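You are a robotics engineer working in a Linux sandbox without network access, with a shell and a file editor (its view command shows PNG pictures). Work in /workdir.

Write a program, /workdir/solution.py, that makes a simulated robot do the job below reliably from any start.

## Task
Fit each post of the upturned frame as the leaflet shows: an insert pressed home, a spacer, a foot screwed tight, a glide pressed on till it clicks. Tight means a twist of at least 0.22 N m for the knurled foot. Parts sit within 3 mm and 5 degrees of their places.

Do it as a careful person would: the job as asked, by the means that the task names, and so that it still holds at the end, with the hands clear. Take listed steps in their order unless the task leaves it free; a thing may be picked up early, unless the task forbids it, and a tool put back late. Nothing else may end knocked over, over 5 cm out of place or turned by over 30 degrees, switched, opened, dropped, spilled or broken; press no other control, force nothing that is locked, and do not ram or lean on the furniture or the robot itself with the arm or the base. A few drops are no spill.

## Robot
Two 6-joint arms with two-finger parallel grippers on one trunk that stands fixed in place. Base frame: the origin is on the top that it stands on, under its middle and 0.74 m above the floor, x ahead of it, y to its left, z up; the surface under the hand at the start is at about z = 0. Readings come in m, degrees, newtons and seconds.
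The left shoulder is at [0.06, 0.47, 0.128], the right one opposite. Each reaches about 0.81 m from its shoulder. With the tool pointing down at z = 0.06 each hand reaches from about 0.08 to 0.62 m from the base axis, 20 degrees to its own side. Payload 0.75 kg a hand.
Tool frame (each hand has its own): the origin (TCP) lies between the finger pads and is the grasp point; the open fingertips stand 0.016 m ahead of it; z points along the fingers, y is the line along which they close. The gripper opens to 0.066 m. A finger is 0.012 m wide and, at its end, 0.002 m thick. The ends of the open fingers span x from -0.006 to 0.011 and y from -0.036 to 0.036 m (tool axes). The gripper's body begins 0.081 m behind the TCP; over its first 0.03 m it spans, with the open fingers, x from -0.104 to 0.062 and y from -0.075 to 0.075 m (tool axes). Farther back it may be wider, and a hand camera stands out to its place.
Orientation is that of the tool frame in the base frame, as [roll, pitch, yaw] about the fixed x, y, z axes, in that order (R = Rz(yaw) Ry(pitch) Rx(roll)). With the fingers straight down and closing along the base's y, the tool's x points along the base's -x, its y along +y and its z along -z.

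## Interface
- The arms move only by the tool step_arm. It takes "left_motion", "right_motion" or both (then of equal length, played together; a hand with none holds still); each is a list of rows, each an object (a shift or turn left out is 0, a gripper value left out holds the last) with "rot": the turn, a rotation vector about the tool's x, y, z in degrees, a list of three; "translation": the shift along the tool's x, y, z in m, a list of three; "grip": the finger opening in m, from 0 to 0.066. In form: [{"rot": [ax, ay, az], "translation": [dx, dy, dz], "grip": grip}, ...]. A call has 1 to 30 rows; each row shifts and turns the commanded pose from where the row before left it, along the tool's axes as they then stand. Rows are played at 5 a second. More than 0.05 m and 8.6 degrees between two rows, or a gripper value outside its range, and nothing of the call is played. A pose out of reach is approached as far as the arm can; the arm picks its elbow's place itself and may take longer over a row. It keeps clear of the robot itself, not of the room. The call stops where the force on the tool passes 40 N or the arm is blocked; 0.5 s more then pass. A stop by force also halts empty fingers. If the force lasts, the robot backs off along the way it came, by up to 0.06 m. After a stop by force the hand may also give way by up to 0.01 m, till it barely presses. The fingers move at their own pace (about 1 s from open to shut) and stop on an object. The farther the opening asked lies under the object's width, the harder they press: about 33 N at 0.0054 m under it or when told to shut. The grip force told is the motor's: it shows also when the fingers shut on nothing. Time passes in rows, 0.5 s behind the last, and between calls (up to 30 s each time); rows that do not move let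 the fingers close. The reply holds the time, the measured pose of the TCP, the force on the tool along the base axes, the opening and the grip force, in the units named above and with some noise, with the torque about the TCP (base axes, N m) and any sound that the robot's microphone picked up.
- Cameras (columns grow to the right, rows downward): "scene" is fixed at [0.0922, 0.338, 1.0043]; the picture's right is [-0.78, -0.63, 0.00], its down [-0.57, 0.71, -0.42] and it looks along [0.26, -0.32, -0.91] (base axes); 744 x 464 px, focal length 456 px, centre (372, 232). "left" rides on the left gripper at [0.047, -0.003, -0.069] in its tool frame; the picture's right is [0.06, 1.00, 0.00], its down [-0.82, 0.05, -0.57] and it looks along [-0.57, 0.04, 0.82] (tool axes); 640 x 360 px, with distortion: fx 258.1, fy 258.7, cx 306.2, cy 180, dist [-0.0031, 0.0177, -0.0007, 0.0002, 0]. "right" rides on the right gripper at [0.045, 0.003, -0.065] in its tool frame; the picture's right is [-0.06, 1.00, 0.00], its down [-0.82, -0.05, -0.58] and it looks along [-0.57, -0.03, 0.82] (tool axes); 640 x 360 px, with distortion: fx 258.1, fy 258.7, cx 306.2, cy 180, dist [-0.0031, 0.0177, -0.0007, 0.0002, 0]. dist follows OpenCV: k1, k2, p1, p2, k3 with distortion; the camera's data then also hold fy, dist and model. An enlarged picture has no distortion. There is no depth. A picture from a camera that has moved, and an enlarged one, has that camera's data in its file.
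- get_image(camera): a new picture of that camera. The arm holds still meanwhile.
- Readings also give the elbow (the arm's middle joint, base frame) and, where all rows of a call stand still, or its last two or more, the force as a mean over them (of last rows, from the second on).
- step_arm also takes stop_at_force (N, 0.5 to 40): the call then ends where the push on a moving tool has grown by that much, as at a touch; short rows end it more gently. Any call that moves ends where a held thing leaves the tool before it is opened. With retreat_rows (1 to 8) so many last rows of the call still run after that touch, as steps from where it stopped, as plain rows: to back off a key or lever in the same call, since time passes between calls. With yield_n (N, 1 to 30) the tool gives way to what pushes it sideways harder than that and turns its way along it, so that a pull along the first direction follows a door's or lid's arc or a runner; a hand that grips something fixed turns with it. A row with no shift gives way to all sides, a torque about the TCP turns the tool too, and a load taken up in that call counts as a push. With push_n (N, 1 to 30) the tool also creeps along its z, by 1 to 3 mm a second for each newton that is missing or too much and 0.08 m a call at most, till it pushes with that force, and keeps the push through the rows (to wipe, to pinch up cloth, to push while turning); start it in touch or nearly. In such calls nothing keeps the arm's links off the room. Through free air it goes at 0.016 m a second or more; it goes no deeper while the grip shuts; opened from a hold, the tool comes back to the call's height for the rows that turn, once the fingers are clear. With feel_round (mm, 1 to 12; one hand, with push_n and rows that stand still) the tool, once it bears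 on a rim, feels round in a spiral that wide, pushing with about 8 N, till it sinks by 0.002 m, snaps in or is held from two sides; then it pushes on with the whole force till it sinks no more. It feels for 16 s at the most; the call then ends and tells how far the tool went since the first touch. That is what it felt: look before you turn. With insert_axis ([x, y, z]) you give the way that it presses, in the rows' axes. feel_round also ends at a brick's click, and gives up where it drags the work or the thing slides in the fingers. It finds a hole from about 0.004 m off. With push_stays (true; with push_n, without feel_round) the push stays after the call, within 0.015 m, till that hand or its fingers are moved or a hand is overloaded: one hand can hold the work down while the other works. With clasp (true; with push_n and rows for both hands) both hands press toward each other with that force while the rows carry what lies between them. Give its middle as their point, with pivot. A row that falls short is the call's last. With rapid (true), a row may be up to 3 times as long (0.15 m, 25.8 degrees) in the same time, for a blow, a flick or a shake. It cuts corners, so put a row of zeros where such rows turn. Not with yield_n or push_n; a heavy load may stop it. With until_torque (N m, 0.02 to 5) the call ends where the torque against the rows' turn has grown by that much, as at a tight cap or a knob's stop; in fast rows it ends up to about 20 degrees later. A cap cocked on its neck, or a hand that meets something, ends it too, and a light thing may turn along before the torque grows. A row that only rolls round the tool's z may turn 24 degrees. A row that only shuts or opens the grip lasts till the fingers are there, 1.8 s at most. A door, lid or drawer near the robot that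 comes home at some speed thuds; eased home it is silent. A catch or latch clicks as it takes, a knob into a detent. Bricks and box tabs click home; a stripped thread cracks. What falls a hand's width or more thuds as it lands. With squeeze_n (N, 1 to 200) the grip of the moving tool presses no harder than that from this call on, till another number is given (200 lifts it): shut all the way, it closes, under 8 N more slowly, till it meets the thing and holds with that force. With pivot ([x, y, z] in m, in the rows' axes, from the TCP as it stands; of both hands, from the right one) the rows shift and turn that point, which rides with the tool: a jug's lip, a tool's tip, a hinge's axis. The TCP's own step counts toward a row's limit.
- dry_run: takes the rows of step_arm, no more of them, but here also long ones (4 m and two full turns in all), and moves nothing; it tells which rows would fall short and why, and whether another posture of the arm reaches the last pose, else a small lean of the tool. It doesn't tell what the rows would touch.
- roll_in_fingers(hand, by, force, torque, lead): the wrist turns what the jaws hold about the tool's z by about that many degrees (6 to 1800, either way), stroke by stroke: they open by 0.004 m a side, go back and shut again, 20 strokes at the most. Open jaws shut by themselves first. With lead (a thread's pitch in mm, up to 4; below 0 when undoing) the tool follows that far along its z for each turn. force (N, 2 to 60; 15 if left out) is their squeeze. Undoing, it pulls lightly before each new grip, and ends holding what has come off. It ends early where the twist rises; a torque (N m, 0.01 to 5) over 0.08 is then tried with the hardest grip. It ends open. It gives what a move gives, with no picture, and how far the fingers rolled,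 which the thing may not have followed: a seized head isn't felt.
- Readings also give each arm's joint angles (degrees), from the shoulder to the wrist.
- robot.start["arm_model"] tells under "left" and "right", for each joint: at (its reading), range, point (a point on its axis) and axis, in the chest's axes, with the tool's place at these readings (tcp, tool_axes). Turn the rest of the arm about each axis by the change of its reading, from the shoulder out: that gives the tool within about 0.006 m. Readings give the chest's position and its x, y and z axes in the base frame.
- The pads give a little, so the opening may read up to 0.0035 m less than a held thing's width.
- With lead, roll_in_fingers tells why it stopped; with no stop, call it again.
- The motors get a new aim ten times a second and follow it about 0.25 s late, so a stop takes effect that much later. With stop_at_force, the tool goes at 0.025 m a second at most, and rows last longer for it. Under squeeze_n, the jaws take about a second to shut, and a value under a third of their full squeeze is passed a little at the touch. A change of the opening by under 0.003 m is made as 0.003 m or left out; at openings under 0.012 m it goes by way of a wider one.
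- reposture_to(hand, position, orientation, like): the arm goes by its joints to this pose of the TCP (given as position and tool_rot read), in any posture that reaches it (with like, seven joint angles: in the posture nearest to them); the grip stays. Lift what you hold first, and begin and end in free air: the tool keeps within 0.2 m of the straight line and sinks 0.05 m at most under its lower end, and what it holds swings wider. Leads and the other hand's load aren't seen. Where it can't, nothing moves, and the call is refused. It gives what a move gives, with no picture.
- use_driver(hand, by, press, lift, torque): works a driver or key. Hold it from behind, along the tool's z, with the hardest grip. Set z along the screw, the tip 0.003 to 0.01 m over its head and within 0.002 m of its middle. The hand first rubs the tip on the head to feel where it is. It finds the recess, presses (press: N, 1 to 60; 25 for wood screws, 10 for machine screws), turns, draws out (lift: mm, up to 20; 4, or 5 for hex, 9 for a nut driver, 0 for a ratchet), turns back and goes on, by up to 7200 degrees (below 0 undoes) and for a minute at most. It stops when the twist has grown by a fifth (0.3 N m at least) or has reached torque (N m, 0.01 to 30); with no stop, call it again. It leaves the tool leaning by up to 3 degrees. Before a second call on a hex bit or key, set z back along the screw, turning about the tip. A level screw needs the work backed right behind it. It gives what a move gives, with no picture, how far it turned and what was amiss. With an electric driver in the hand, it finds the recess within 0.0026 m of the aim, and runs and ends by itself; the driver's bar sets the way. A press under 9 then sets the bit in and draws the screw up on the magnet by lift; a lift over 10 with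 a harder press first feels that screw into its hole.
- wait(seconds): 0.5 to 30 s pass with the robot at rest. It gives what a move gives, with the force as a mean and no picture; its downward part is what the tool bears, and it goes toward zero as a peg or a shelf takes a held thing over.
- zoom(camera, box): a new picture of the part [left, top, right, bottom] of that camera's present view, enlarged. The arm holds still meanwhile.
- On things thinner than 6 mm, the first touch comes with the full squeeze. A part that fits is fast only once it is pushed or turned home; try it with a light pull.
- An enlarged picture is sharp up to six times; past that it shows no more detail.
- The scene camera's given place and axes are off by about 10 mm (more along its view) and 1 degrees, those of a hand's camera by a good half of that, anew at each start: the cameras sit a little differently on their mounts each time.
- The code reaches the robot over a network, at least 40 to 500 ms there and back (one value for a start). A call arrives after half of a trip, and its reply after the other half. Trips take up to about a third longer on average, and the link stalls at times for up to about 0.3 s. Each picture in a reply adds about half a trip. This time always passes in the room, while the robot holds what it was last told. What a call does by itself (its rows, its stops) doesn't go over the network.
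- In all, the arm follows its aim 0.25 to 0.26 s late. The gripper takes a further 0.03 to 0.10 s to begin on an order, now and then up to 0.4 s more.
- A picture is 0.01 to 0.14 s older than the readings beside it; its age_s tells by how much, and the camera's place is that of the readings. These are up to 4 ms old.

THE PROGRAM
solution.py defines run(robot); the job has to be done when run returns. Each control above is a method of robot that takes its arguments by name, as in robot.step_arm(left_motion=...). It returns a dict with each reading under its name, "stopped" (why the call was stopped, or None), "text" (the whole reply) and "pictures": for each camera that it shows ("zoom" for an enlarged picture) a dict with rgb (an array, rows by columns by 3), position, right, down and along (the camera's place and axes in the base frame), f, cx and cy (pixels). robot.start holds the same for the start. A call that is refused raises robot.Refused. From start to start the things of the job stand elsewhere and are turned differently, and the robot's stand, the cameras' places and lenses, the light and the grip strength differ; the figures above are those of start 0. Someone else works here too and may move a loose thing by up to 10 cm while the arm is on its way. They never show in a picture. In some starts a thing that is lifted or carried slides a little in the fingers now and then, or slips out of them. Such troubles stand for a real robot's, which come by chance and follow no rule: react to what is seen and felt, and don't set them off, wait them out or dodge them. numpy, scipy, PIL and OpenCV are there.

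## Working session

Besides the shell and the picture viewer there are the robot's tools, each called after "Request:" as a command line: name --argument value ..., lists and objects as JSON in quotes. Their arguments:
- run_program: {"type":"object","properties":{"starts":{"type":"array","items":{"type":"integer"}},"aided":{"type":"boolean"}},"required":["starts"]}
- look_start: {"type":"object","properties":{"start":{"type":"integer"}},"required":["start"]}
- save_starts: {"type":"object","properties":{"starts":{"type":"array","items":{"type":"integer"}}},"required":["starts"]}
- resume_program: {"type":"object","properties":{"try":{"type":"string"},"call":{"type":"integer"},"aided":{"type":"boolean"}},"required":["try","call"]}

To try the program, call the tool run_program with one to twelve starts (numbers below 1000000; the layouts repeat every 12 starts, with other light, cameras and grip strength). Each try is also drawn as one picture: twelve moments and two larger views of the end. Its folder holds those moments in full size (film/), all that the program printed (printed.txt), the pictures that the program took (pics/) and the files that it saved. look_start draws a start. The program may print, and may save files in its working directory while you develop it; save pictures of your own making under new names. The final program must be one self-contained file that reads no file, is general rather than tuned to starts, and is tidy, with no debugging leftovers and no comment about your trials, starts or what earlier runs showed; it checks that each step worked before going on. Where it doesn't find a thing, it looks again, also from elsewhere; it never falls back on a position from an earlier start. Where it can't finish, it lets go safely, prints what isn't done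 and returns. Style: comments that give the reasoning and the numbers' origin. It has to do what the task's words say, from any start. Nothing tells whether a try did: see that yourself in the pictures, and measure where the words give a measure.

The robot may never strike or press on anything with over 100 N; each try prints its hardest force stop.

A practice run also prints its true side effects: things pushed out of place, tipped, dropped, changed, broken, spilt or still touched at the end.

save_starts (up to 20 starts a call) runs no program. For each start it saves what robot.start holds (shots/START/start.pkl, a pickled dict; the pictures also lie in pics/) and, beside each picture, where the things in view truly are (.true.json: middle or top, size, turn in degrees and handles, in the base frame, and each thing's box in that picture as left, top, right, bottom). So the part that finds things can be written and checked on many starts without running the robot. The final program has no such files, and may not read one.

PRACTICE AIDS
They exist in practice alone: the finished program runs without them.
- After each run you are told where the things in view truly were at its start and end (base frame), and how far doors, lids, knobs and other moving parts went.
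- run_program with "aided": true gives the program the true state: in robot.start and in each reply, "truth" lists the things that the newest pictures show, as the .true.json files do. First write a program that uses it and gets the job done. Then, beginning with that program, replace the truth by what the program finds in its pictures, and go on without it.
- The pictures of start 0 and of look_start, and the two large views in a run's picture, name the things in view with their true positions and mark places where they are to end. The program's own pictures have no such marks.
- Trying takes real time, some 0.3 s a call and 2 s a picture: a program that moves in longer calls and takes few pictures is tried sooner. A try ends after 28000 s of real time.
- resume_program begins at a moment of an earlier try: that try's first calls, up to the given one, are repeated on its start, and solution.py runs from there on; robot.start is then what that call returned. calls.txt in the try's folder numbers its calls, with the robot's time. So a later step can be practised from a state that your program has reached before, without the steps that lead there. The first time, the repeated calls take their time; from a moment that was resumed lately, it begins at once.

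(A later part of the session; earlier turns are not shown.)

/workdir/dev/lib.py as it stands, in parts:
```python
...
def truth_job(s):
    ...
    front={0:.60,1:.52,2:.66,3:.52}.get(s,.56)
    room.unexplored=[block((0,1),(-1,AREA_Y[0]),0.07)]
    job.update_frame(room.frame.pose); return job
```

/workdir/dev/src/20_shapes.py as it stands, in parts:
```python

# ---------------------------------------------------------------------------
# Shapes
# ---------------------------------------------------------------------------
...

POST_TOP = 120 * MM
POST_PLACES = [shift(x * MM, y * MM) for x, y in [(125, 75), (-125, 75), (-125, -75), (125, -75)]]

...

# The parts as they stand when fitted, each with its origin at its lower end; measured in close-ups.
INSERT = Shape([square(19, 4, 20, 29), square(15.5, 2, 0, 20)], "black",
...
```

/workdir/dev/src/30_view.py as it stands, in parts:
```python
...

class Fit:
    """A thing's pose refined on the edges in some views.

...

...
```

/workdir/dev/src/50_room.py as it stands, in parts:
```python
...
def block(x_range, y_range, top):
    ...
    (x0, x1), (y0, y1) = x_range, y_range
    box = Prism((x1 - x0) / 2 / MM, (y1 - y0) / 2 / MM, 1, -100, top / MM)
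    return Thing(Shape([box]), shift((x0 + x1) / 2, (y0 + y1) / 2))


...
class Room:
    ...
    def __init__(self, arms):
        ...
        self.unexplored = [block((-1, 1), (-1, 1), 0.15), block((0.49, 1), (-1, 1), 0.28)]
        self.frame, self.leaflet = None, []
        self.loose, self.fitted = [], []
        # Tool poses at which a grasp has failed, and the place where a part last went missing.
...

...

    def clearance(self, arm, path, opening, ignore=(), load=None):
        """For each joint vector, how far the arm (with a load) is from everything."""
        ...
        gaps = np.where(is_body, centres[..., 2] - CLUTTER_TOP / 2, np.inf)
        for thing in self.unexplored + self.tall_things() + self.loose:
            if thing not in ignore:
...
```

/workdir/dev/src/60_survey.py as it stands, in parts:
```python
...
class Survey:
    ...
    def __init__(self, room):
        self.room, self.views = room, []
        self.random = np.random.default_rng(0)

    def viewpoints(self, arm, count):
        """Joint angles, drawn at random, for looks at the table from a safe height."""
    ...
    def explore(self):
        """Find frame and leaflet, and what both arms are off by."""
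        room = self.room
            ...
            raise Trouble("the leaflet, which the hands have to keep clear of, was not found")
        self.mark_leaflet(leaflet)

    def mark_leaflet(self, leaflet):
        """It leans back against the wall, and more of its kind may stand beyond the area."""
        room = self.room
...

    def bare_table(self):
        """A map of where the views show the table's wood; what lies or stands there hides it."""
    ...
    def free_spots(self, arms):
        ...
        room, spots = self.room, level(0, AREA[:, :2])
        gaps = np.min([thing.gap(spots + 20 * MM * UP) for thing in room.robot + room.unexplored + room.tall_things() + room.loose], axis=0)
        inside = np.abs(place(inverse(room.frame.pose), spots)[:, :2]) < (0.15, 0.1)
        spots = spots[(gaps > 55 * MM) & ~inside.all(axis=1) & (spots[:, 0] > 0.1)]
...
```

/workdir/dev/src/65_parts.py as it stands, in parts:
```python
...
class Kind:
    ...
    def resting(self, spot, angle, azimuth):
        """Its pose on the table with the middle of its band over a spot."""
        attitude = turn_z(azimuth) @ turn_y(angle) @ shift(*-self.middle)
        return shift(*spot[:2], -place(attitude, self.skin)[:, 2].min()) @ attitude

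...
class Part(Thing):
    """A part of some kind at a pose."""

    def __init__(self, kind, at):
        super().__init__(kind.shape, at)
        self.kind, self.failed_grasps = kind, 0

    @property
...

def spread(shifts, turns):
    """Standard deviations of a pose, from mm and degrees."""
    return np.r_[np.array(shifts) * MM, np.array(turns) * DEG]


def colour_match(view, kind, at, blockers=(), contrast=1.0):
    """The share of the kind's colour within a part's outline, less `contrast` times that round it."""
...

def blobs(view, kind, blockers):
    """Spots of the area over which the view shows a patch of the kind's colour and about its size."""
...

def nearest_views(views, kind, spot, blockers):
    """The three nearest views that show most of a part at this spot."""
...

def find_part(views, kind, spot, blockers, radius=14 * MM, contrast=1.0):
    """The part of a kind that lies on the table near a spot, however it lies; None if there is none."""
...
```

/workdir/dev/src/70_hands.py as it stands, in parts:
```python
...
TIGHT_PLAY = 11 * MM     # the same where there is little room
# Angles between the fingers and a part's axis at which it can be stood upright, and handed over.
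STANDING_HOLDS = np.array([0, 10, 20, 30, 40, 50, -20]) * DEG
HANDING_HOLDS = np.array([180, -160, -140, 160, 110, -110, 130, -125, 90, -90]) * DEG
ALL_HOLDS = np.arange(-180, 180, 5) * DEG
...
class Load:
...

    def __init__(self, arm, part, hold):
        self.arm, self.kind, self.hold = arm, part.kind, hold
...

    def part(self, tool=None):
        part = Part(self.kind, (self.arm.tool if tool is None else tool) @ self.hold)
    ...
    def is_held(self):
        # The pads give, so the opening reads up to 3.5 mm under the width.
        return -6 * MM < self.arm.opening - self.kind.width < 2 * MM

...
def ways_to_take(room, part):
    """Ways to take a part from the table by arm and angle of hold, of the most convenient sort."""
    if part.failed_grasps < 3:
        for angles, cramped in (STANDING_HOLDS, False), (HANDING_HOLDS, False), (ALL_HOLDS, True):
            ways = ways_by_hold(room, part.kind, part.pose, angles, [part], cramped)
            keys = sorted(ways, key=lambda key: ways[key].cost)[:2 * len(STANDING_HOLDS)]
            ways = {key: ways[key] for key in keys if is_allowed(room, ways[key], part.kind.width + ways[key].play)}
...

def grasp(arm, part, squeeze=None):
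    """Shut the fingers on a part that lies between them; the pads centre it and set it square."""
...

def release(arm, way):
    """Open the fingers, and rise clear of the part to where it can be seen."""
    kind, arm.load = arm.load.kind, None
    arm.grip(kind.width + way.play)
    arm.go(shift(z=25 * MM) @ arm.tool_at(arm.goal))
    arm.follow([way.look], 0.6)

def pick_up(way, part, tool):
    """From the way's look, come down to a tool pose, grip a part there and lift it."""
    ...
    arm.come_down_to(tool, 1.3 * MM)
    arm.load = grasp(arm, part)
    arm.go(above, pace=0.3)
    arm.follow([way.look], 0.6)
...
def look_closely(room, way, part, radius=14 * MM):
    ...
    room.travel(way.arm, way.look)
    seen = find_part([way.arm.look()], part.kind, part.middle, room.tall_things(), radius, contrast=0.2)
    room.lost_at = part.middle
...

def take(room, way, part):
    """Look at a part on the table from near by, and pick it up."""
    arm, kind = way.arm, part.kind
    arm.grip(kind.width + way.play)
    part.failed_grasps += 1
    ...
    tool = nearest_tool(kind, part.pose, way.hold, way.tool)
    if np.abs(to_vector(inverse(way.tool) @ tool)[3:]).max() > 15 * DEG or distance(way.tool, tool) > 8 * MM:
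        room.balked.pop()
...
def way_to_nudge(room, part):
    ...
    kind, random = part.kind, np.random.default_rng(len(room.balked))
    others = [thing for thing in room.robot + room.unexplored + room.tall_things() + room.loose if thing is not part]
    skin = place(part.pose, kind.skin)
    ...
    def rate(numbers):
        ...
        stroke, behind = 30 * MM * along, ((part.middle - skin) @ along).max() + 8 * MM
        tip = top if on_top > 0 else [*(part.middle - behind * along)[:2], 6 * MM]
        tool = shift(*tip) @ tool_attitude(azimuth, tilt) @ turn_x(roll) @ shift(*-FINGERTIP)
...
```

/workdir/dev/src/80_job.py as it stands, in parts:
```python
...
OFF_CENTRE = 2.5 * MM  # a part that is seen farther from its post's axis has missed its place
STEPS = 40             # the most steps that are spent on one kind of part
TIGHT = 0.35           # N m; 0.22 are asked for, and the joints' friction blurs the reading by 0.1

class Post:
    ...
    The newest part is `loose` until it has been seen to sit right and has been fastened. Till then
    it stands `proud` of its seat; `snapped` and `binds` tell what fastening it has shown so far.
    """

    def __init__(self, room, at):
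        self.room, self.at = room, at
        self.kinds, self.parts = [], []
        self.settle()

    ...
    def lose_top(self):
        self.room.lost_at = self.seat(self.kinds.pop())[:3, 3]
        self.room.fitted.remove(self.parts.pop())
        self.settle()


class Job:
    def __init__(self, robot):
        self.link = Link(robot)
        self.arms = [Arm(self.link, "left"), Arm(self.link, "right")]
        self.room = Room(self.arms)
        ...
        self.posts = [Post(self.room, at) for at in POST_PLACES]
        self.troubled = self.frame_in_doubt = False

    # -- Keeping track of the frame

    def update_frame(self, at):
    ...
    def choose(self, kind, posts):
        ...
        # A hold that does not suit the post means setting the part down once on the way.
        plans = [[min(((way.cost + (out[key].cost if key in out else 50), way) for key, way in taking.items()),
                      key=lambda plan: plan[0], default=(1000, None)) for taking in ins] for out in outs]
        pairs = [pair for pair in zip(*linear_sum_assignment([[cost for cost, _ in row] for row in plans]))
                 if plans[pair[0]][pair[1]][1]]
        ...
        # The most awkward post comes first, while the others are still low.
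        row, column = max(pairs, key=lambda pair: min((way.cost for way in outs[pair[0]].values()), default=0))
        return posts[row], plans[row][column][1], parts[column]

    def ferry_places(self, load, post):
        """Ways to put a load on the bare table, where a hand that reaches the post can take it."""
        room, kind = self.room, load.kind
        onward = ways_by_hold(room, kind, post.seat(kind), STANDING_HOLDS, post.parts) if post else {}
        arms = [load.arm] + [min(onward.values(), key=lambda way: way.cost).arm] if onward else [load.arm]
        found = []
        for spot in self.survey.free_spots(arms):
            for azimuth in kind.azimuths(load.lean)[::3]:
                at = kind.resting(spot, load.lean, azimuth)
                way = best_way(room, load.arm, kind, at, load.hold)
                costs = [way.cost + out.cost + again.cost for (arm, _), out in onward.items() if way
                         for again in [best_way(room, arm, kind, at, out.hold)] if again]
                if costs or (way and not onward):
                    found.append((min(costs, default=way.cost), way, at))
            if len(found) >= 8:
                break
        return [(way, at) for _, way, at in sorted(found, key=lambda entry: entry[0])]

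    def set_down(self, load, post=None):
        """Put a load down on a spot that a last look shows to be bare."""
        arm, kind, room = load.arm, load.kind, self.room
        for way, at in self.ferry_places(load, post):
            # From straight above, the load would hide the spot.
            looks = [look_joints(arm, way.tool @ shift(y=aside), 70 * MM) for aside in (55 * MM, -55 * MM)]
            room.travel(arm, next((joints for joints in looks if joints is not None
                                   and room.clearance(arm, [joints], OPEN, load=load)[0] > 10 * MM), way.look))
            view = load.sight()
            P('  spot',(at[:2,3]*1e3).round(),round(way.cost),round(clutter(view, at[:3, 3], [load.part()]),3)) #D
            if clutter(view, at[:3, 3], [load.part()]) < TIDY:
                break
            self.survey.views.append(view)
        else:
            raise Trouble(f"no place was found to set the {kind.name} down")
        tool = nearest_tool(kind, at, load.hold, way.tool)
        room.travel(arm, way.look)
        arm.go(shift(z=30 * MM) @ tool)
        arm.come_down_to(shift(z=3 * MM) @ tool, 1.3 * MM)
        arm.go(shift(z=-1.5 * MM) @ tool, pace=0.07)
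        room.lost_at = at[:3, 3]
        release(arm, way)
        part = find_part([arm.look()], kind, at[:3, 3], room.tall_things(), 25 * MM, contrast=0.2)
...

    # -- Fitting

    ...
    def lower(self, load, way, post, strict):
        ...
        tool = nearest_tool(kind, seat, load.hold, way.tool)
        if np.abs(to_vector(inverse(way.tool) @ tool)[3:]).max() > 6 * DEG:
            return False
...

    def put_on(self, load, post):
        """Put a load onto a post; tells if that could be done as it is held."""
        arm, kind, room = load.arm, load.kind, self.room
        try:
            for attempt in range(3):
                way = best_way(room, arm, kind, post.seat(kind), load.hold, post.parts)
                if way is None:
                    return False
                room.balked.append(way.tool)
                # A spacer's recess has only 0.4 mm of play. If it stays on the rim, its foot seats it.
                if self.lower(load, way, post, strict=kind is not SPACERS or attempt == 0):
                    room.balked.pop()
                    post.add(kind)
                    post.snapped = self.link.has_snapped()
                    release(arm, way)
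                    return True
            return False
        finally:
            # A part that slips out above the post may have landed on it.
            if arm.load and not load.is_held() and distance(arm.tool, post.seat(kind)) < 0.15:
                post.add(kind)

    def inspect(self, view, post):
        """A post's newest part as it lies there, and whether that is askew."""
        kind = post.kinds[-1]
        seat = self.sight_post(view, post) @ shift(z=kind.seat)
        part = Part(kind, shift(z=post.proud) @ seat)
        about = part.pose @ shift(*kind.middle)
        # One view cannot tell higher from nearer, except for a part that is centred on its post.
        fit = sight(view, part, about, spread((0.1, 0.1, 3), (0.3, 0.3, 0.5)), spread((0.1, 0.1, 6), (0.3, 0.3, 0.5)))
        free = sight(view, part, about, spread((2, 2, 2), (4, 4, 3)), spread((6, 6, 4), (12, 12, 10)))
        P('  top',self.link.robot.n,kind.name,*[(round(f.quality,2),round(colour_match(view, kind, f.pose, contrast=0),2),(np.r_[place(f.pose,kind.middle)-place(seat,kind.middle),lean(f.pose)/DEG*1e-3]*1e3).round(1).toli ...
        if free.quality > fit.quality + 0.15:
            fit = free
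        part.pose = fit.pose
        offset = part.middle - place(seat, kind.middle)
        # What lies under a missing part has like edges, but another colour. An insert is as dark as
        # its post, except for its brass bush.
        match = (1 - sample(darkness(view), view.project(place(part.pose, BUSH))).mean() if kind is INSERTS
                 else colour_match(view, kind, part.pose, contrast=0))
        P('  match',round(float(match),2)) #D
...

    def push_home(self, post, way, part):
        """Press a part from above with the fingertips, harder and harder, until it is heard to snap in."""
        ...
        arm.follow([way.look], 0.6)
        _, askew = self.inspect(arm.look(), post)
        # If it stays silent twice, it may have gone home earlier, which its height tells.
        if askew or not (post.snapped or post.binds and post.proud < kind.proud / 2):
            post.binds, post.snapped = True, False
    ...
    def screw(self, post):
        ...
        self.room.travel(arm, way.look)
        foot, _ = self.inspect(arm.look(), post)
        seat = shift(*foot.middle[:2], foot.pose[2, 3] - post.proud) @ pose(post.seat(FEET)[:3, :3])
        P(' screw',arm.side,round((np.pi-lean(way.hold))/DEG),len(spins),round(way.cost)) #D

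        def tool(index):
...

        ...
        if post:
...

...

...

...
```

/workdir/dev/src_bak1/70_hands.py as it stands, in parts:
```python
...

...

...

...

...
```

View /tmp/w/a.png

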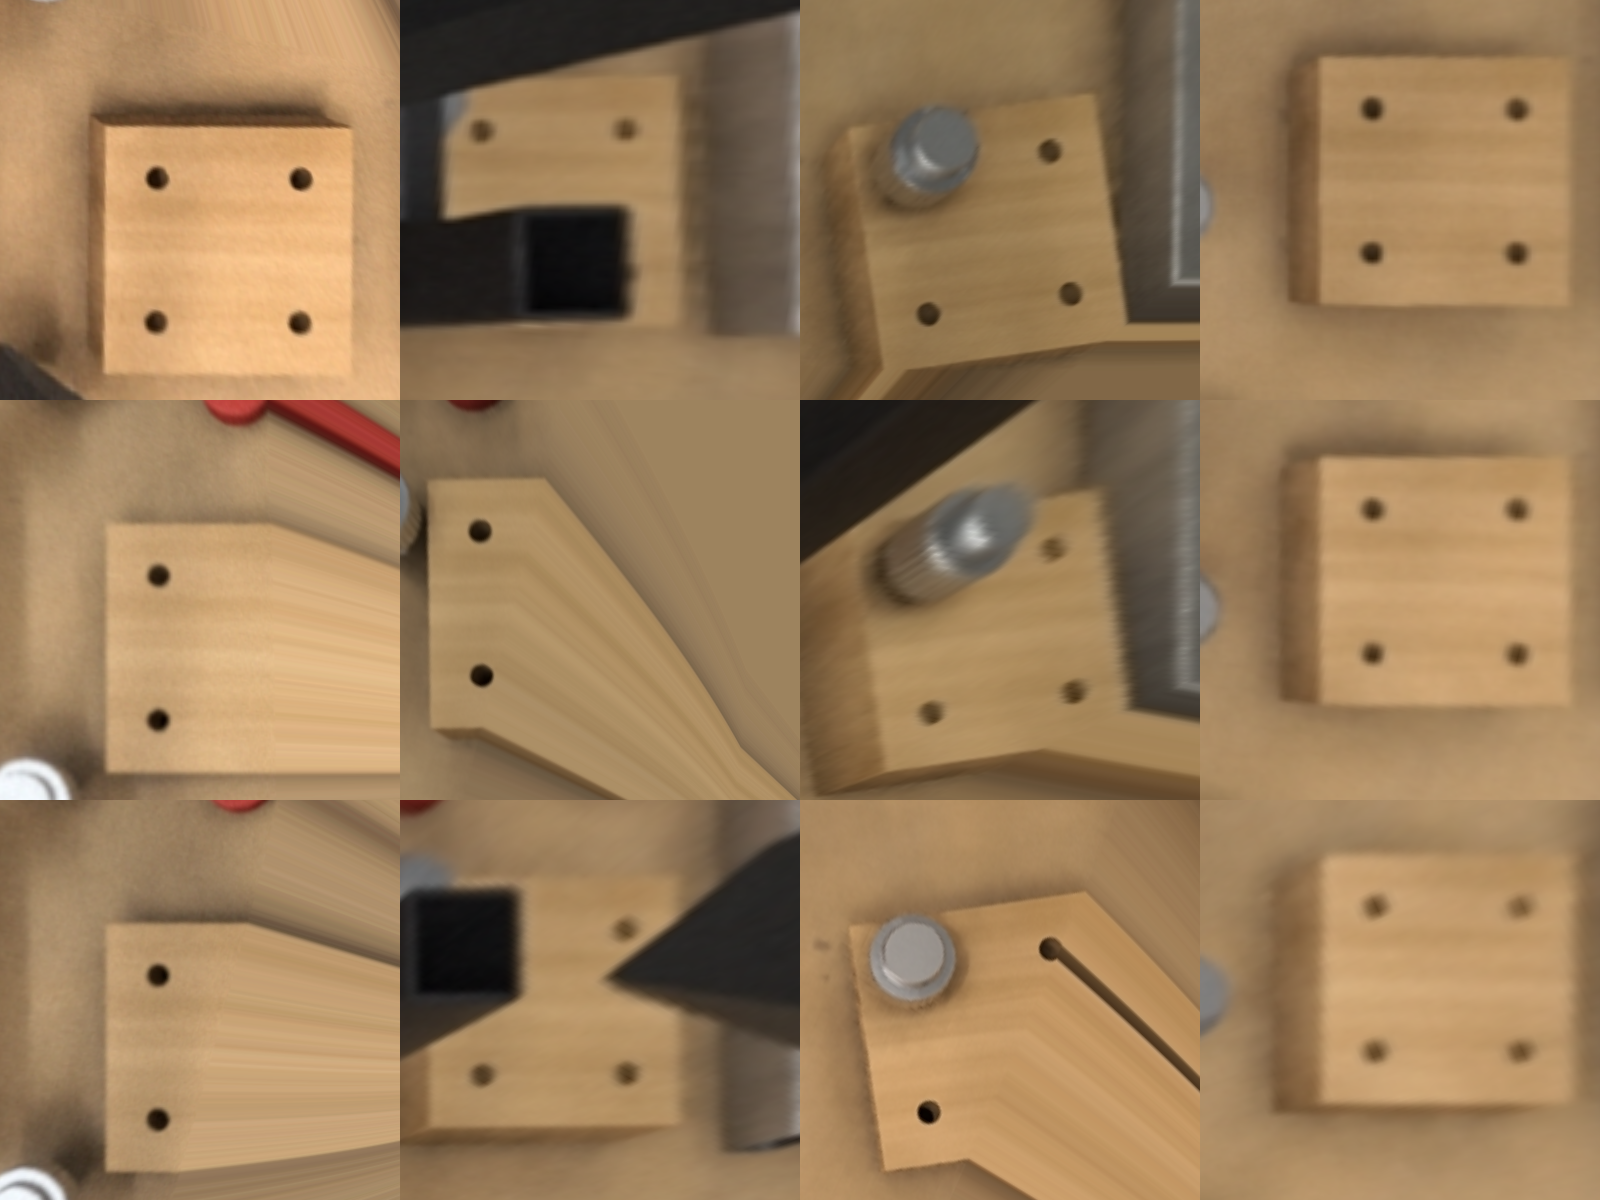

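```bash
cd /workdir; cat > /tmp/w/b2.py <<'E'
exec(open('/workdir/dev/lib.py').read())
import time
BLOCK_TOP=22*MM
BLOCK_HOLES=[shift(x*MM,y*MM) for x in(-36,36) for y in(-36,36)]
BLOCK=Shape([square(62,1,0,22)],"wood",lowest=10,marks=[(square(62,1,0,0),22,1,0)]+[(square(5.7,5.7,0,0,at),22,1,0) for at in BLOCK_HOLES])
def find_block(views,blockers):
    def pale(view):
        return np.where(view.silhouette(blockers), 0.5, woodenness(view) * ramp(shades(view)[..., 0], 0.85, 1.15)).astype(np.float32)
    def pitted(view):
        return ramp(cv2.morphologyEx(shades(view)[..., 0].astype(np.float32), cv2.MORPH_BLACKHAT, np.ones((15, 15))), 0.1, 0.4)*(view.silhouette(blockers)==0)
    holes=np.array([place(at,BLOCK_TOP*UP) for at in BLOCK_HOLES])
    clues=[(pitted,holes,1),(pale,np.vstack([ring_points(55,55,22),ring_points(20,20,22)]),2),(pale,ring_points(70,70,22),-1)]
    out=[]
    for guess in likely_places(views,clues,np.arange(0,90,4)*DEG,5):
        near=sorted(views,key=lambda view:np.linalg.norm(view.eye-guess[:3,3])-view.shows(place(guess,ring_points(62,62,22)),blockers).mean())[:3]
        fit=Fit(near,Thing(BLOCK,guess),spread((6,6,.3),(.1,.1,4)),blockers=blockers,windows=(6,4,2.5,1.5))
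        out.append(((fit.pose[:2,3]*1e3).round().tolist(),round(heading(fit.pose[:,0])/DEG),float(round(fit.quality,2)),fit.count))
    return out
for run in ['023_start0','023_start1','020_start2','020_start3','023_start4','023_start5','023_start6','023_start7','020_start8','020_start9','020_start10','020_start11'][int(sys.argv[1])::2]:
    CK=cks(run); job=job_at(run,CK[0]['n']); t=time.time(); print(run,find_block(job.survey.views,job.room.tall_things()),round(time.time()-t),flush=True)
E
export OMP_NUM_THREADS=1; python /tmp/w/b2.py 0 > /tmp/w/o0 & python /tmp/w/b2.py 1; wait; cat /tmp/w/o0
```

```text
023_start1 [([316.0, -174.0], 82, 0.85, 207), ([335.0, -190.0], 20, 0.35, 196), ([-4.0, 195.0], 4, 0.08, 330), ([387.0, -182.0], 86, 0.41, 195), ([-1.0, 257.0], 0, 0.12, 273)] 1
020_start3 [([290.0, -172.0], 90, 0.98, 306), ([218.0, -172.0], 0, 0.31, 326), ([219.0, 434.0], 18, 0.14, 291), ([302.0, -198.0], 58, 0.16, 296), ([5.0, 737.0], 89, 0.12, 16)] 1
023_start5 [([187.0, -143.0], 87, 0.84, 261), ([115.0, -140.0], 87, 0.36, 225), ([189.0, -114.0], -3, 0.41, 270), ([184.0, 343.0], 59, 0.23, 347), ([5.0, 575.0], 8, 0.0, 0)] 1
023_start7 [([293.0, -168.0], 90, 0.91, 285), ([-2.0, 282.0], 0, 0.2, 194), ([-2.0, 137.0], 90, 0.14, 275), ([222.0, -169.0], 0, 0.23, 380), ([-2.0, 181.0], -1, 0.14, 278)] 1
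020_start9 [([307.0, -114.0], 91, 0.9, 252), ([10.0, 130.0], -1, 0.19, 231), ([92.0, 106.0], 27, 0.05, 273), ([10.0, 321.0], -2, 0.15, 251), ([58.0, 125.0], 80, 0.04, 279)] 1
020_start11 [([517.0, 411.0], 14, 0.18, 222), ([274.0, -165.0], 87, 0.83, 363), ([212.0, 401.0], 18, 0.14, 182), ([204.0, 426.0], -3, 0.13, 141), ([540.0, 391.0], 89, 0.19, 241)] 1
023_start0 [([274.0, -204.0], 8, 0.81, 350), ([-5.0, 290.0], 82, 0.23, 179), ([278.0, -236.0], 8, 0.39, 330), ([17.0, 156.0], 28, 0.1, 306), ([247.0, -223.0], 61, 0.29, 318)] 1
020_start2 [([269.0, -185.0], 78, 0.96, 180), ([247.0, -193.0], 51, 0.26, 191), ([224.0, 436.0], 91, 0.2, 201), ([278.0, -211.0], 39, 0.19, 175), ([243.0, 409.0], 26, 0.09, 296)] 1
023_start4 [([285.0, -74.0], 0, 0.88, 340), ([285.0, -110.0], 0, 0.33, 334), ([213.0, -74.0], -1, 0.31, 300), ([-6.0, 126.0], 0, 0.22, 227), ([-6.0, 155.0], 90, 0.21, 234)] 1
023_start6 [([299.0, -66.0], 1, 0.9, 279), ([2.0, 326.0], 1, 0.16, 200), ([300.0, -96.0], 1, 0.37, 127), ([3.0, 288.0], 91, 0.18, 217), ([299.0, -137.0], -1, 0.5, 177)] 1
020_start8 [([303.0, -166.0], 90, 0.91, 335), ([232.0, 435.0], 25, 0.18, 342), ([11.0, 130.0], 90, 0.12, 316), ([29.0, 152.0], 44, 0.03, 356), ([251.0, 460.0], 89, 0.19, 308)] 1
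020_start10 [([297.0, -115.0], 1, 0.96, 292), ([313.0, -138.0], 57, 0.17, 265), ([297.0, -182.0], -2, 0.45, 270), ([283.0, -143.0], 33, 0.18, 271), ([189.0, 338.0], 17, 0.17, 221)] 1
```

```bash
cd /workdir; cat > /tmp/w/p5b.py <<'E'
import sys; sys.path.insert(0,'/workdir/dev'); from ed import *
import re
# ---- shapes
sub('20_shapes','''# The parts as they stand when fitted,''','''# A wooden block with four holes, in which feet may stand; measured in views from several sides.
BLOCK_TOP = 22 * MM
BLOCK_HOLES = [shift(x * MM, y * MM) for x in (-36, 36) for y in (-36, 36)]
BLOCK = Shape([square(62, 1, 0, 22)], "wood", lowest=10,
              marks=[(square(62, 1, 0, 0), 22, 1, 0)]
              + [(square(5.7, 5.7, 0, 0, at), 22, 1, 0) for at in BLOCK_HOLES])

# The parts as they stand when fitted,''')
sub('20_shapes','POST_TOP = 120 * MM\n','POST_TOP, RAIL_TOP = 120 * MM, 90.5 * MM\n')
# ---- room
for f in ('50_room','60_survey'):
    p=f'/workdir/dev/src/{f}.py'; s=open(p).read(); open(p,'w').write(re.sub(r'\bblock\(','box(',s))
sub('50_room','''    box = Prism((x1''','''    solid = Prism((x1''')
sub('50_room','Shape([box])','Shape([solid])')
sub('50_room','''        self.frame, self.leaflet = None, []
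''','''        self.frame, self.leaflet, self.blocks = None, [], []
''')
sub('50_room','''    def clearance(self''','''    def everything(self):
        return self.unexplored + self.tall_things() + self.blocks + self.loose

    def floor(self, spot):
        """The height of what lies under a spot: the frame, the block or the table."""
        above = np.r_[spot[:2], 1]
        return max(0, *(1 - thing.shape.entry(place(inverse(thing.pose), above), -UP[None])[0]
                        for thing in [self.frame] + self.blocks))

    def clearance(self''')
sub('50_room','for thing in self.unexplored + self.tall_things() + self.loose:','for thing in self.everything():')
# ---- survey
sub('60_survey','''# ---------------------------------------------------------------------------
# Looking round''','''def find_block(views, blockers):
    """The block: a square of paler wood than the table's, with a dark hole near each corner."""
    def pale(view):
        rating = woodenness(view) * ramp(shades(view)[..., 0], 0.85, 1.15)
        return np.where(view.silhouette(blockers), np.float32(0.5), rating)

    def pitted(view):
        pits = cv2.morphologyEx(shades(view)[..., 0].astype(np.float32), cv2.MORPH_BLACKHAT, np.ones((15, 15)))
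        return ramp(pits, 0.1, 0.4) * (view.silhouette(blockers) == 0)

    rim = ring_points(62, 62, 22)
    clues = [(pitted, np.array([place(at, BLOCK_TOP * UP) for at in BLOCK_HOLES]), 1),
             (pale, np.vstack([ring_points(55, 55, 22), ring_points(20, 20, 22)]), 2),
             (pale, ring_points(70, 70, 22), -1)]
    for guess in likely_places(views, clues, np.arange(0, 90, 4) * DEG, 6):
        best = sorted(views, key=lambda view: distance(view.pose, guess) - view.shows(place(guess, rim), blockers).mean())
        fit = Fit(best[:3], Thing(BLOCK, guess), spread((6, 6, 0.3), (0.1, 0.1, 4)),
                  blockers=blockers, windows=(6, 4, 2.5, 1.5))
        if fit.quality > 0.65 and fit.seen > 0.2:
            return fit
    return None


# ---------------------------------------------------------------------------
# Looking round''')
sub('60_survey','''        self.room, self.views = room, []
''','''        self.room, self.views = room, []
        # Spots that looked bare, but where setting a part down has failed.
        self.bad_spots = []
''')
sub('60_survey','''        """Find frame and leaflet, and what both arms are off by."""''','''        """Find frame, leaflet and block, and what both arms are off by."""''')
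sub('60_survey','''        self.mark_leaflet(leaflet)

''','''        self.mark_leaflet(leaflet)
        self.mark_block()

''')
sub('60_survey','''    def bare_table(self):''','''    def mark_block(self):
        """Its top would pass for bare table. If there is none to be seen, the work goes on without."""
        wanted = np.exp(-np.abs(AREA[:, 1]) / 0.2)
        for _ in range(4):
            found = find_block(self.views, self.room.tall_things())
            if found:
                self.room.blocks = [found]
                return
            self.look_at_most_of(wanted, self.room.arms)

    def bare_table(self):''')
sub('60_survey','''        gaps = np.min([thing.gap(spots + 20 * MM * UP) for thing in room.robot + room.unexplored + room.tall_things() + room.loose], axis=0)
''','''        gaps = np.min([thing.gap(spots + 20 * MM * UP) for thing in room.robot + room.everything()]
                      + [np.linalg.norm(spots - spot, axis=1) for spot in self.bad_spots], axis=0)
''')
# ---- parts
sub('65_parts','''        """Its pose on the table with the middle of its band over a spot."""''','''        """Its pose on a level floor, with the middle of its band over a spot on it."""''')
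sub('65_parts','return shift(*spot[:2], -place(attitude, self.skin)[:, 2].min()) @ attitude','return shift(*spot - place(attitude, self.skin)[:, 2].min() * UP) @ attitude')
sub('65_parts','''    """A part of some kind at a pose."""

    def __init__(self, kind, at):
        super().__init__(kind.shape, at)
        self.kind, self.failed_grasps = kind, 0
''','''    """A part of some kind at a pose; a loose one rests at the height `floor`."""

    def __init__(self, kind, at, floor=0.0):
        super().__init__(kind.shape, at)
        self.kind, self.floor, self.failed_grasps = kind, floor, 0
''')
cut('65_parts','def blobs(','def nearest_views','''def blobs(room, view, kind):
    """Spots of the area over which the view shows a patch of the kind's colour and about its size."""
    blockers = room.tall_things()
    # Only brass and red stand out against the frame, and only those parts can lie on its rails.
    colourful = kind in (SPACERS, GLIDES)
    hidden = view.silhouette(room.leaflet + room.fitted if colourful else blockers)
    mask = ((kind.colour(view) > 0.5) & (hidden == 0)).astype(np.uint8)
    _, _, stats, centres = cv2.connectedComponentsWithStats(cv2.morphologyEx(mask, cv2.MORPH_CLOSE, np.ones((3, 3))))
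    if len(centres) < 2:
        return
    for floor, bearers in (0, None), (BLOCK_TOP, room.blocks), (RAIL_TOP, [room.frame] * colourful):
        middles = view.on_level(centres[1:], floor + kind.middle[2])
        spots = level(floor, middles[:, :2])
        ranges = np.linalg.norm(middles - view.eye, axis=1)
        sizes = np.sqrt(stats[1:, cv2.CC_STAT_AREA]) * ranges / view.focal[0] / kind.width
        keep = (ranges < 0.6) & (sizes > 0.4) & (sizes < 2.2) & view.shows(middles, blockers)
        for axis, (low, high) in enumerate((AREA_X, AREA_Y)):
            keep &= (spots[:, axis] > low) & (spots[:, axis] < high)
        yield from (spot for spot in spots[keep] if not floor or any(thing.gap(spot) < 8 * MM for thing in bearers))


''')
cut('65_parts','def find_part(',None,'''def find_part(room, views, kind, spot, radius=14 * MM, contrast=1.0):
    """The part of a kind that rests near a spot, however it lies; None if there is none."""
    blockers = room.tall_things()
    step = 1.5 * np.linalg.norm(views[0].eye - spot) / views[0].focal[0]
    steps = np.arange(-radius, radius + step / 2, step)
    moves = np.array([shift(x, y) for x in steps for y in steps])
    # The share of edges found and the colour match add up to 1.35 and more for real parts, and to
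    # 1.1 at most for tubes, print and shadows.
    best, best_score = None, 1.2
    for angle in kind.leans:
        guesses = []
        for azimuth in kind.azimuths(angle):
            guess = Part(kind, kind.resting(spot, angle, azimuth))
            edges = [Edges(view, guess, blockers) for view in views]
            scores = sum(each.agreement(moves) for each in edges) / (sum(len(each.points) for each in edges) + 10)
            guesses.append((scores.max(), moves[scores.argmax()] @ guess.pose))
        for _, at in sorted(guesses, key=lambda guess: -guess[0])[:3]:
            # A foot in a hole of the block stands 4 mm above the table and may lean by 5 degrees.
            slack = 3 if kind is FEET else 1
            fit = Fit(views, Part(kind, at), spread((5, 5, slack), (slack, slack, 10)),
                      shift(*place(at, kind.middle)), blockers)
            part = Part(kind, fit.pose, spot[2])
            borne = abs(room.floor(part.middle) - part.floor) < 8 * MM or kind is FEET and angle == part.floor == 0
            score = fit.quality + np.mean([colour_match(view, kind, fit.pose, blockers, contrast) for view in views])
            # Upside down, a glide shows all that it does upright, and the rim of its hollow as well.
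            score += 0.2 * (kind is GLIDES and np.cos(angle) < -0.9)
            if borne and score > best_score:
                best, best_score = part, score
                best.score = score #D
        if best_score > 1.5 and kind in (INSERTS, SPACERS):
            break
    return best


def find_parts(room, kind, new_views, views, count):
    """Add up to so many parts of a kind that new views show to the room's loose things."""
    blockers = room.tall_things()

    def is_free(point, things):
        return all(thing.gap(point) > 8 * MM for thing in things)

    spots = []
    for spot in (spot for view in new_views for spot in blobs(room, view, kind)):
        if is_free(spot + 10 * MM * UP, room.robot + blockers + room.loose):
            near = nearest_views(views, kind, spot, blockers)
            matches = [colour_match(view, kind, kind.resting(spot, 0, 0), blockers) for view in near]
            if near and np.mean(matches) > 0.15:
                # The table is the likeliest place.
                spots.append((np.mean(matches) - 0.2 * (spot[2] > 0), spot, near))
    tried = []
    for _, spot, near in sorted(spots, key=lambda entry: -entry[0]):
        if (count > 0 and all(np.linalg.norm(spot - other) > 15 * MM for other in tried)
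                and is_free(spot + kind.middle, room.loose)):
            tried.append(spot)
            part = find_part(room, near, kind, spot)
            if part and is_free(part.middle, room.loose):
                room.loose.append(part)
                count -= 1
''')
sub('65_parts','''def spread(shifts, turns):
    """Standard deviations of a pose, from mm and degrees."""
    return np.r_[np.array(shifts) * MM, np.array(turns) * DEG]


''','')
sub('30_view','class Fit:','''def spread(shifts, turns):
    """Standard deviations of a pose, from mm and degrees."""
    return np.r_[np.array(shifts) * MM, np.array(turns) * DEG]


class Fit:''')
# ---- hands
sub('70_hands','''HANDING_HOLDS = np''','''LEANING_HOLDS = np.array([-35, -50]) * DEG
HANDING_HOLDS = np''')
sub('70_hands','''# Angles between the fingers and a part's axis at which it can be stood upright, and handed over.''',
'''# Angles between the fingers and a part's axis: those at which it can be stood upright, with the
# camera above or below, and those at which it has to be handed over first.''')
cut('70_hands','    def __init__(self, arm, part, hold):','    def part(self','''    def __init__(self, arm, kind, hold):
        self.arm, self.kind, self.hold, self.width = arm, kind, hold, kind.width

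    @property
    def lean(self):
        """How it can be put down: upright if it is held from above, else as suits the fingers best."""
        angle = np.pi - lean(self.hold)
        return 0 if angle < STEEPEST else min(self.kind.leans, key=lambda resting: abs(resting - angle))

''')
sub('70_hands','self.arm.opening - self.kind.width < 2 * MM','self.arm.opening - self.width < 2 * MM')
sub('70_hands','''    """Ways to take a part from the table by arm and angle of hold, of the most convenient sort."""
    if part.failed_grasps < 3:
        for angles, cramped in (STANDING_HOLDS, False), (HANDING_HOLDS, False), (ALL_HOLDS, True):
            ways = ways_by_hold(room, part.kind, part.pose, angles, [part], cramped)
''','''    """Ways to take a loose part by arm and angle of hold, of the most convenient sort."""
    ignore = [part] + room.blocks * bool(room.floor(part.middle))
    if part.failed_grasps < 3:
        for angles in STANDING_HOLDS, LEANING_HOLDS, HANDING_HOLDS, ALL_HOLDS:
            ways = ways_by_hold(room, part.kind, part.pose, angles, ignore, cramped=angles is ALL_HOLDS)
''')
cut('70_hands','def grasp(','def release','''def grasp(arm, part, squeeze=None, any_width=False):
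    """Shut the fingers on a part that lies between them; the pads centre it and set it square."""
    kind, seen = part.kind, inverse(arm.tool) @ part.pose
    x, _, z = place(seen, kind.middle)
    load = Load(arm, kind, shift(x, 0, z) @ turn_y(np.arctan2(seen[0, 2], seen[2, 2])) @ shift(*-kind.middle))
    arm.grip(0, squeeze_n=squeeze or kind.squeeze)
    P('  gripped',arm.opening,arm.reading('finger_force')) #D
    if any_width:
        load.width = max(arm.opening + 2 * MM, 10 * MM)
    if not load.is_held():
        raise Trouble(f"the fingers closed to {arm.opening / MM:.0f} mm, not on the {kind.name}")
    return load


''')
sub('70_hands','def pick_up(way, part, tool):','def pick_up(way, part, tool, any_width=False):')
sub('70_hands','    arm.load = grasp(arm, part)\n','    arm.load = grasp(arm, part, any_width=any_width)\n')
sub('70_hands','''    kind, arm.load = arm.load.kind, None
    arm.grip(kind.width + way.play)
''','''    width, arm.load = arm.load.width, None
    arm.grip(min(width + way.play, OPEN))
''')
sub('70_hands','seen = find_part([way.arm.look()], part.kind, part.middle, room.tall_things(), radius, contrast=0.2)',
 'seen = find_part(room, [way.arm.look()], part.kind, level(part.floor, part.middle[:2]), radius, contrast=0.2)')
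sub('70_hands','''def take(room, way, part):
    """Look at a part on the table from near by, and pick it up."""''','''def has_strayed(way, tool, angle):
    """Whether a corrected tool pose is turned too far from a way's, or is at the end of a joint."""
    turned = np.abs(to_vector(inverse(way.tool) @ tool)[3:]).max()
    return turned > angle or way.arm.joints_for(tool, spare=3 * DEG) is None


def take(room, way, part):
    """Look at a loose part from near by, and pick it up."""''')
sub('70_hands','if np.abs(to_vector(inverse(way.tool) @ tool)[3:]).max() > 15 * DEG or distance','if has_strayed(way, tool, 15 * DEG) or distance')
sub('70_hands','others = [thing for thing in room.robot + room.unexplored + room.tall_things() + room.loose if thing is not part]','others = [thing for thing in room.robot + room.everything() if thing is not part]')
sub('70_hands','[*(part.middle - behind * along)[:2], 6 * MM]','[*(part.middle - behind * along)[:2], part.floor + 6 * MM]')
# ---- job
sub('80_job','''    it stands `proud` of its seat; `snapped` and `binds` tell what fastening it has shown so far.
''','''    it stands `proud` of its seat; `snapped` and `binds` tell what fastening it has shown so far.
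    `worked` is the kind of part that may be fast on it, since it has been pressed or turned.
''')
sub('80_job','        self.kinds, self.parts = [], []\n','        self.kinds, self.parts, self.worked = [], [], None\n')
sub('80_job','''        self.room.fitted.remove(self.parts.pop())
        self.settle()
''','''        self.room.fitted.remove(self.parts.pop())
        self.settle()
        self.doubt_spacer()

    def doubt_spacer(self):
        """Nothing holds a spacer till its foot is on, so after a mishap it has to be looked at again."""
        self.loose |= self.kinds[-1:] == [SPACERS]
''')
sub('80_job','''        self.troubled = self.frame_in_doubt = False

''','''        self.troubled = self.frame_in_doubt = False
        self.steps_left = dict.fromkeys(KINDS, STEPS)

''')
sub('80_job','''STEPS = 40             # the most steps that are spent on one kind of part
''','''STEPS = 60             # the most steps for one kind of part; 12 are needed, the rest are for setbacks
''')
sub('80_job','''        plans = [[min(((way.cost + (out[key].cost if key in out else 50), way) for key, way in taking.items()),
                      key=lambda plan: plan[0], default=(1000, None)) for taking in ins] for out in outs]
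''','''        least = [min((way.cost for way in out.values()), default=0) for out in outs]
        plans = [[min(((way.cost + (out[key].cost if key in out else 50 + cheapest), way) for key, way in taking.items()),
                      key=lambda plan: plan[0], default=(1000, None)) for taking in ins]
                 for out, cheapest in zip(outs, least)]
''')
sub('80_job','''key=lambda pair: min((way.cost for way in outs[pair[0]].values()), default=0))''','''key=lambda pair: least[pair[0]])''')
cut('80_job','    def ferry_places(','    # -- Fitting','''    def ferry_places(self, load, post):
        """Ways to put a load on the bare table, best where a hand that reaches the post can take it."""
        room, kind = self.room, load.kind
        onward = ways_by_hold(room, kind, post.seat(kind), STANDING_HOLDS, post.parts) if post else {}
        arms = [load.arm] + [min(onward.values(), key=lambda way: way.cost).arm] if onward else [load.arm]
        found, dead_end = [], 1000
        for spot in itertools.islice(self.survey.free_spots(arms), 40):
            for azimuth in kind.azimuths(load.lean)[::3]:
                at = kind.resting(spot, load.lean, azimuth)
                way = best_way(room, load.arm, kind, at, load.hold)
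                if way:
                    costs = [out.cost + again.cost for (arm, _), out in onward.items()
                             for again in [best_way(room, arm, kind, at, out.hold)] if again]
                    found.append((way.cost + min(costs, default=dead_end if onward else 0), way, at))
            if sum(cost < dead_end for cost, _, _ in found) >= 8:
                break
        return [(way, at) for _, way, at in sorted(found, key=lambda entry: entry[0])]

    def set_down(self, load, post=None):
        """Put a load down on a spot that a last look shows to be bare."""
        arm, kind, room, bad_spots = load.arm, load.kind, self.room, self.survey.bad_spots
        for way, at in self.ferry_places(load, post):
            spot = level(0, place(at, kind.middle)[:2])
            if any(np.linalg.norm(spot - other) < 20 * MM for other in bad_spots):
                continue
            bad_spots.append(spot)
            # From straight above, the load would hide the spot.
            looks = [look_joints(arm, way.tool @ shift(y=aside), 70 * MM) for aside in (55 * MM, -55 * MM)]
            room.travel(arm, next((joints for joints in looks if joints is not None and joints[2] > 28 * DEG
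                                   and room.clearance(arm, [joints], OPEN, load=load)[0] > 10 * MM), way.look))
            view = load.sight()
            P('  spot',(at[:2,3]*1e3).round(),round(way.cost),round(clutter(view, spot, [load.part()]),3)) #D
            if clutter(view, spot, [load.part()]) < TIDY:
                break
        else:
            # What has barred those spots may have gone by the next try.
            bad_spots.clear()
            raise Trouble(f"no place was found to set the {kind.name} down")
        tool = nearest_tool(kind, at, load.hold, way.tool)
        room.travel(arm, way.look)
        arm.go(shift(z=30 * MM) @ tool)
        arm.come_down_to(shift(z=3 * MM) @ tool, 1.3 * MM)
        arm.go(shift(z=-1.5 * MM) @ tool, pace=0.07)
        room.lost_at = bad_spots.pop()
        release(arm, way)
        part = find_part(room, [arm.look()], kind, spot, 25 * MM, contrast=0.2)
        if part is None:
            raise Trouble(f"the {kind.name} has not stayed where it was set down")
        P('  stood',((part.pose[:3,3]-at[:3,3])*1e3).round(1),round(lean(part.pose)/DEG,1)) #D
        room.loose.append(part)

''')
sub('80_job','''        if np.abs(to_vector(inverse(way.tool) @ tool)[3:]).max() > 6 * DEG:''','''        if has_strayed(way, tool, 6 * DEG):''')
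cut('80_job','    def put_on(','    def push_home','''    def put_on(self, load, post):
        """Put a load onto a post; tells if that could be done as it is held."""
        arm, kind, room = load.arm, load.kind, self.room
        for attempt in range(3):
            way = best_way(room, arm, kind, post.seat(kind), load.hold, post.parts)
            if way is None:
                break
            try:
                # A spacer's recess has only 0.4 mm of play. If it stays on the rim, its foot seats it.
                went_in = self.lower(load, way, post, strict=kind is not SPACERS or attempt == 0)
            except Trouble:
                if load.is_held():
                    room.balked.append(way.tool)
                # This part may have slipped out onto the post, or have met one that did so before.
                if distance(arm.tool, post.seat(kind)) < 0.15:
                    post.add(kind)
                raise
            if went_in:
                post.add(kind)
                post.snapped = self.link.has_snapped()
                post.worked = kind if post.snapped else None
                release(arm, way)
                return True
            room.balked.append(way.tool)
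        post.doubt_spacer()
        return False

    def inspect(self, view, post):
        """A post's newest part as it lies there (None if it is not made out), and whether that is askew."""
        kind = post.kinds[-1]
        seat = self.sight_post(view, post) @ shift(z=kind.seat)
        part = Part(kind, shift(z=post.proud) @ seat)
        about = part.pose @ shift(*kind.middle)
        # One view cannot tell higher from nearer, except for a part that is centred on its post.
        fit = sight(view, part, about, spread((0.1, 0.1, 3), (0.3, 0.3, 0.5)), spread((0.1, 0.1, 6), (0.3, 0.3, 0.5)))
        free = sight(view, part, about, spread((2, 2, 2), (4, 4, 3)), spread((6, 6, 4), (12, 12, 10)))
        P('  top',self.link.robot.n,kind.name,*[(round(f.quality,2),round(colour_match(view, kind, f.pose, contrast=0),2),(np.r_[place(f.pose,kind.middle)-place(seat,kind.middle),lean(f.pose)/DEG*1e-3]*1e3).round(1).tolist()) for f in (fit,free)],tr(self.link.robot,post)) #D
        if free.quality > fit.quality + 0.15:
            fit = free
        part.pose = fit.pose
        offset = part.middle - place(seat, kind.middle)
        # What lies under a missing part has like edges, but another colour. An insert is as dark as
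        # its post, except for its brass bush.
        match = (1 - sample(darkness(view), view.project(place(part.pose, BUSH))).mean() if kind is INSERTS
                 else colour_match(view, kind, part.pose, contrast=0))
        P('  match',round(float(match),2)) #D
        if fit.quality < 0.5 or match < 0.55 or offset[2] < -6 * MM:
            return None, True
        post.proud = max(offset[2], 0)
        return part, np.linalg.norm(offset[:2]) > OFF_CENTRE or lean(part.pose) > 12 * DEG

    def attend(self, post):
        """Fasten the part that lies on a post; if it does not sit right, put it back on the table."""
        kind = post.kinds[-1]
        ways = ways_by_hold(self.room, kind, post.seat(kind), STANDING_HOLDS, post.parts)
        if not ways:
            raise Trouble(f"no hand can get at the {kind.name} on its post")
        way = min(ways.values(), key=lambda way: way.cost)
        way.arm.grip(kind.width + PLAY)
        self.room.travel(way.arm, way.look)
        part, askew = self.inspect(way.arm.look(), post)
        if askew or post.binds and kind is not FEET and post.proud > kind.proud + 3 * MM:
            # On the table it is seen afresh; it may be upside down.
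            self.set_down(self.take_back(post, way, part) if part else self.feel_for(post, way), post)
            return
        if kind is FEET:
            self.screw(post)
        elif kind is not SPACERS and not post.snapped:
            self.push_home(post, way, part)
        post.settle()

    def take_back(self, post, way, part):
        """Take a part that is seen to sit wrong off its post."""
        tool = shift(*part.middle - place(post.seat(part.kind), part.kind.middle)) @ way.tool
        self.room.balked.append(way.tool)
        try:
            return pick_up(way, part, shift(z=headroom(tool, part.kind.ledge + 2 * MM)) @ tool)
        finally:
            if way.arm.load:
                post.lose_top()

    def feel_for(self, post, way):
        """Take whatever lies on a post: a part that has toppled there is not made out, but can be felt."""
        part = Part(post.kinds[-1], post.seat(post.kinds[-1]))
        post.lose_top()
        if post.worked is part.kind:
            # Should it be there after all, a pull would lift the frame. It is next looked for from elsewhere.
            self.room.balked.append(way.tool)
            raise Trouble(f"the {part.kind.name} is not seen on its post")
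        top = max([POST_TOP] + [kind.seat + kind.height for kind in post.kinds])
        return pick_up(way, part, shift(z=headroom(way.tool, top + 4 * MM)) @ way.tool, any_width=True)

''')
sub('80_job','''        arm, kind = way.arm, part.kind
        # So far apart,''','''        arm, kind, post.worked = way.arm, part.kind, part.kind
        # So far apart,''')
sub('80_job','''        foot, _ = self.inspect(arm.look(), post)
''','''        foot, _ = self.inspect(arm.look(), post)
        # Where this view does not make the foot out, the one before it has.
        foot, post.worked = foot or post.parts[-1], FEET
''')
sub('80_job','''        self.inspect(arm.look(), post)
        post.binds = post.proud > 1.2 * MM
''','''        if self.inspect(arm.look(), post)[0] is None:
            raise Trouble("the foot is not seen on its post")
        post.binds = post.proud > 1.2 * MM
''')
cut('80_job','    def step(','    def work(','''    def step(self, kind, posts):
        """Do the next thing that brings the posts nearer to having their parts of a kind."""
        for post in posts:
            if kind in post.kinds:
                self.attend(post)
                return
        if not any(part.kind is kind for part in self.room.loose):
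            self.survey.search(kind)
        post, way, part = self.choose(kind, posts)
        if way is None:
            nudge(self.room, part)
            return
        load = take(self.room, way, part)
        if load.lean:
            load = hand_over(self.room, load)
        if not self.put_on(load, post):
            self.set_down(load, post)

    def recover(self):
        """After trouble: get both hands empty and clear, and find the frame again if need be."""
        for arm in self.arms:
            if arm.load and not arm.load.is_held():
                self.room.lost_at, arm.load = arm.tool[:3, 3], None
            if not arm.parked:
                for post in self.posts:
                    if np.linalg.norm((arm.tool - post.seat(SPACERS))[:2, 3]) < 0.1 and arm.tool[2, 3] > POST_TOP:
                        post.doubt_spacer()
                if not arm.load:
                    arm.grip(min(max(arm.opening + 8 * MM, 30 * MM), OPEN))
                arm.back_off()
        if self.frame_in_doubt:
            self.update_frame(self.survey.find_frame_again())
            self.frame_in_doubt = False
        for arm in self.arms:
            if arm.load:
                self.set_down(arm.load)
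        self.troubled = False

    def next_task(self):
        """The earliest kind of part that some posts are ready for and still lack, and those posts."""
        for number, kind in enumerate(KINDS):
            posts = [post for post in self.posts if all(map(post.has, KINDS[:number])) and not post.has(kind)]
            if posts and self.steps_left[kind] > 0:
                return kind, posts
        return None

    def fit_all(self):
        """Work through the leaflet's steps, and go back to one whose part has come off again."""
        for kind, posts in iter(self.next_task, None):
            self.steps_left[kind] -= 1
            try:
                if self.troubled:
                    self.recover()
                else:
                    self.step(kind, posts)
                    CK(self) #D
            except Trouble as trouble:
                print(f"Setback: {trouble}.")
                P('TROUBLE',self.link.robot.n,trouble) #D
                self.troubled = True
                if isinstance(trouble, NotFound):
                    # What is nowhere on the table may have landed on a post, so those are looked at.
                    self.steps_left[kind] -= STEPS // 5
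                    for post in posts:
                        post.add(kind)

''')
sub('80_job','''        for kind in KINDS:
            self.fit_all(kind)
''','''        self.fit_all()
''')
sub('80_job','STEPS = 60  ','STEPS = 100 ')
E
python /tmp/w/p5b.py; cd dev; grep -n "upright\b" src/*.py | grep -v '"""' | grep -v "#" ; grep -n "block(" lib.py rec.py; sed -i 's/\[block((0,1)/[box((0,1)/' lib.py; python build.py e0.py; cat build.py
```

```text
src/80_job.py:92:        upright = shift(*top[:2]) @ turn_z(heading(fit.pose[:, 0]))
src/80_job.py:93:        self.update_frame(upright @ inverse(post.at))
src/80_job.py:94:        return shift(z=top[2] - POST_TOP) @ upright
lib.py:153:    room.unexplored=[block((0,1),(-1,AREA_Y[0]),0.07)]
import sys,glob,re
src=''.join(open(f).read() for f in sorted(glob.glob('/workdir/dev/src/*.py')))
if len(sys.argv)>1: src+=open('/workdir/dev/rec.py').read()+''.join(open(f).read() for f in sys.argv[1:])
else: src=''.join(l for l in src.splitlines(True) if not l.rstrip().endswith('#D'))
open('/workdir/solution.py','w').write(src); compile(src,'solution.py','exec')
```

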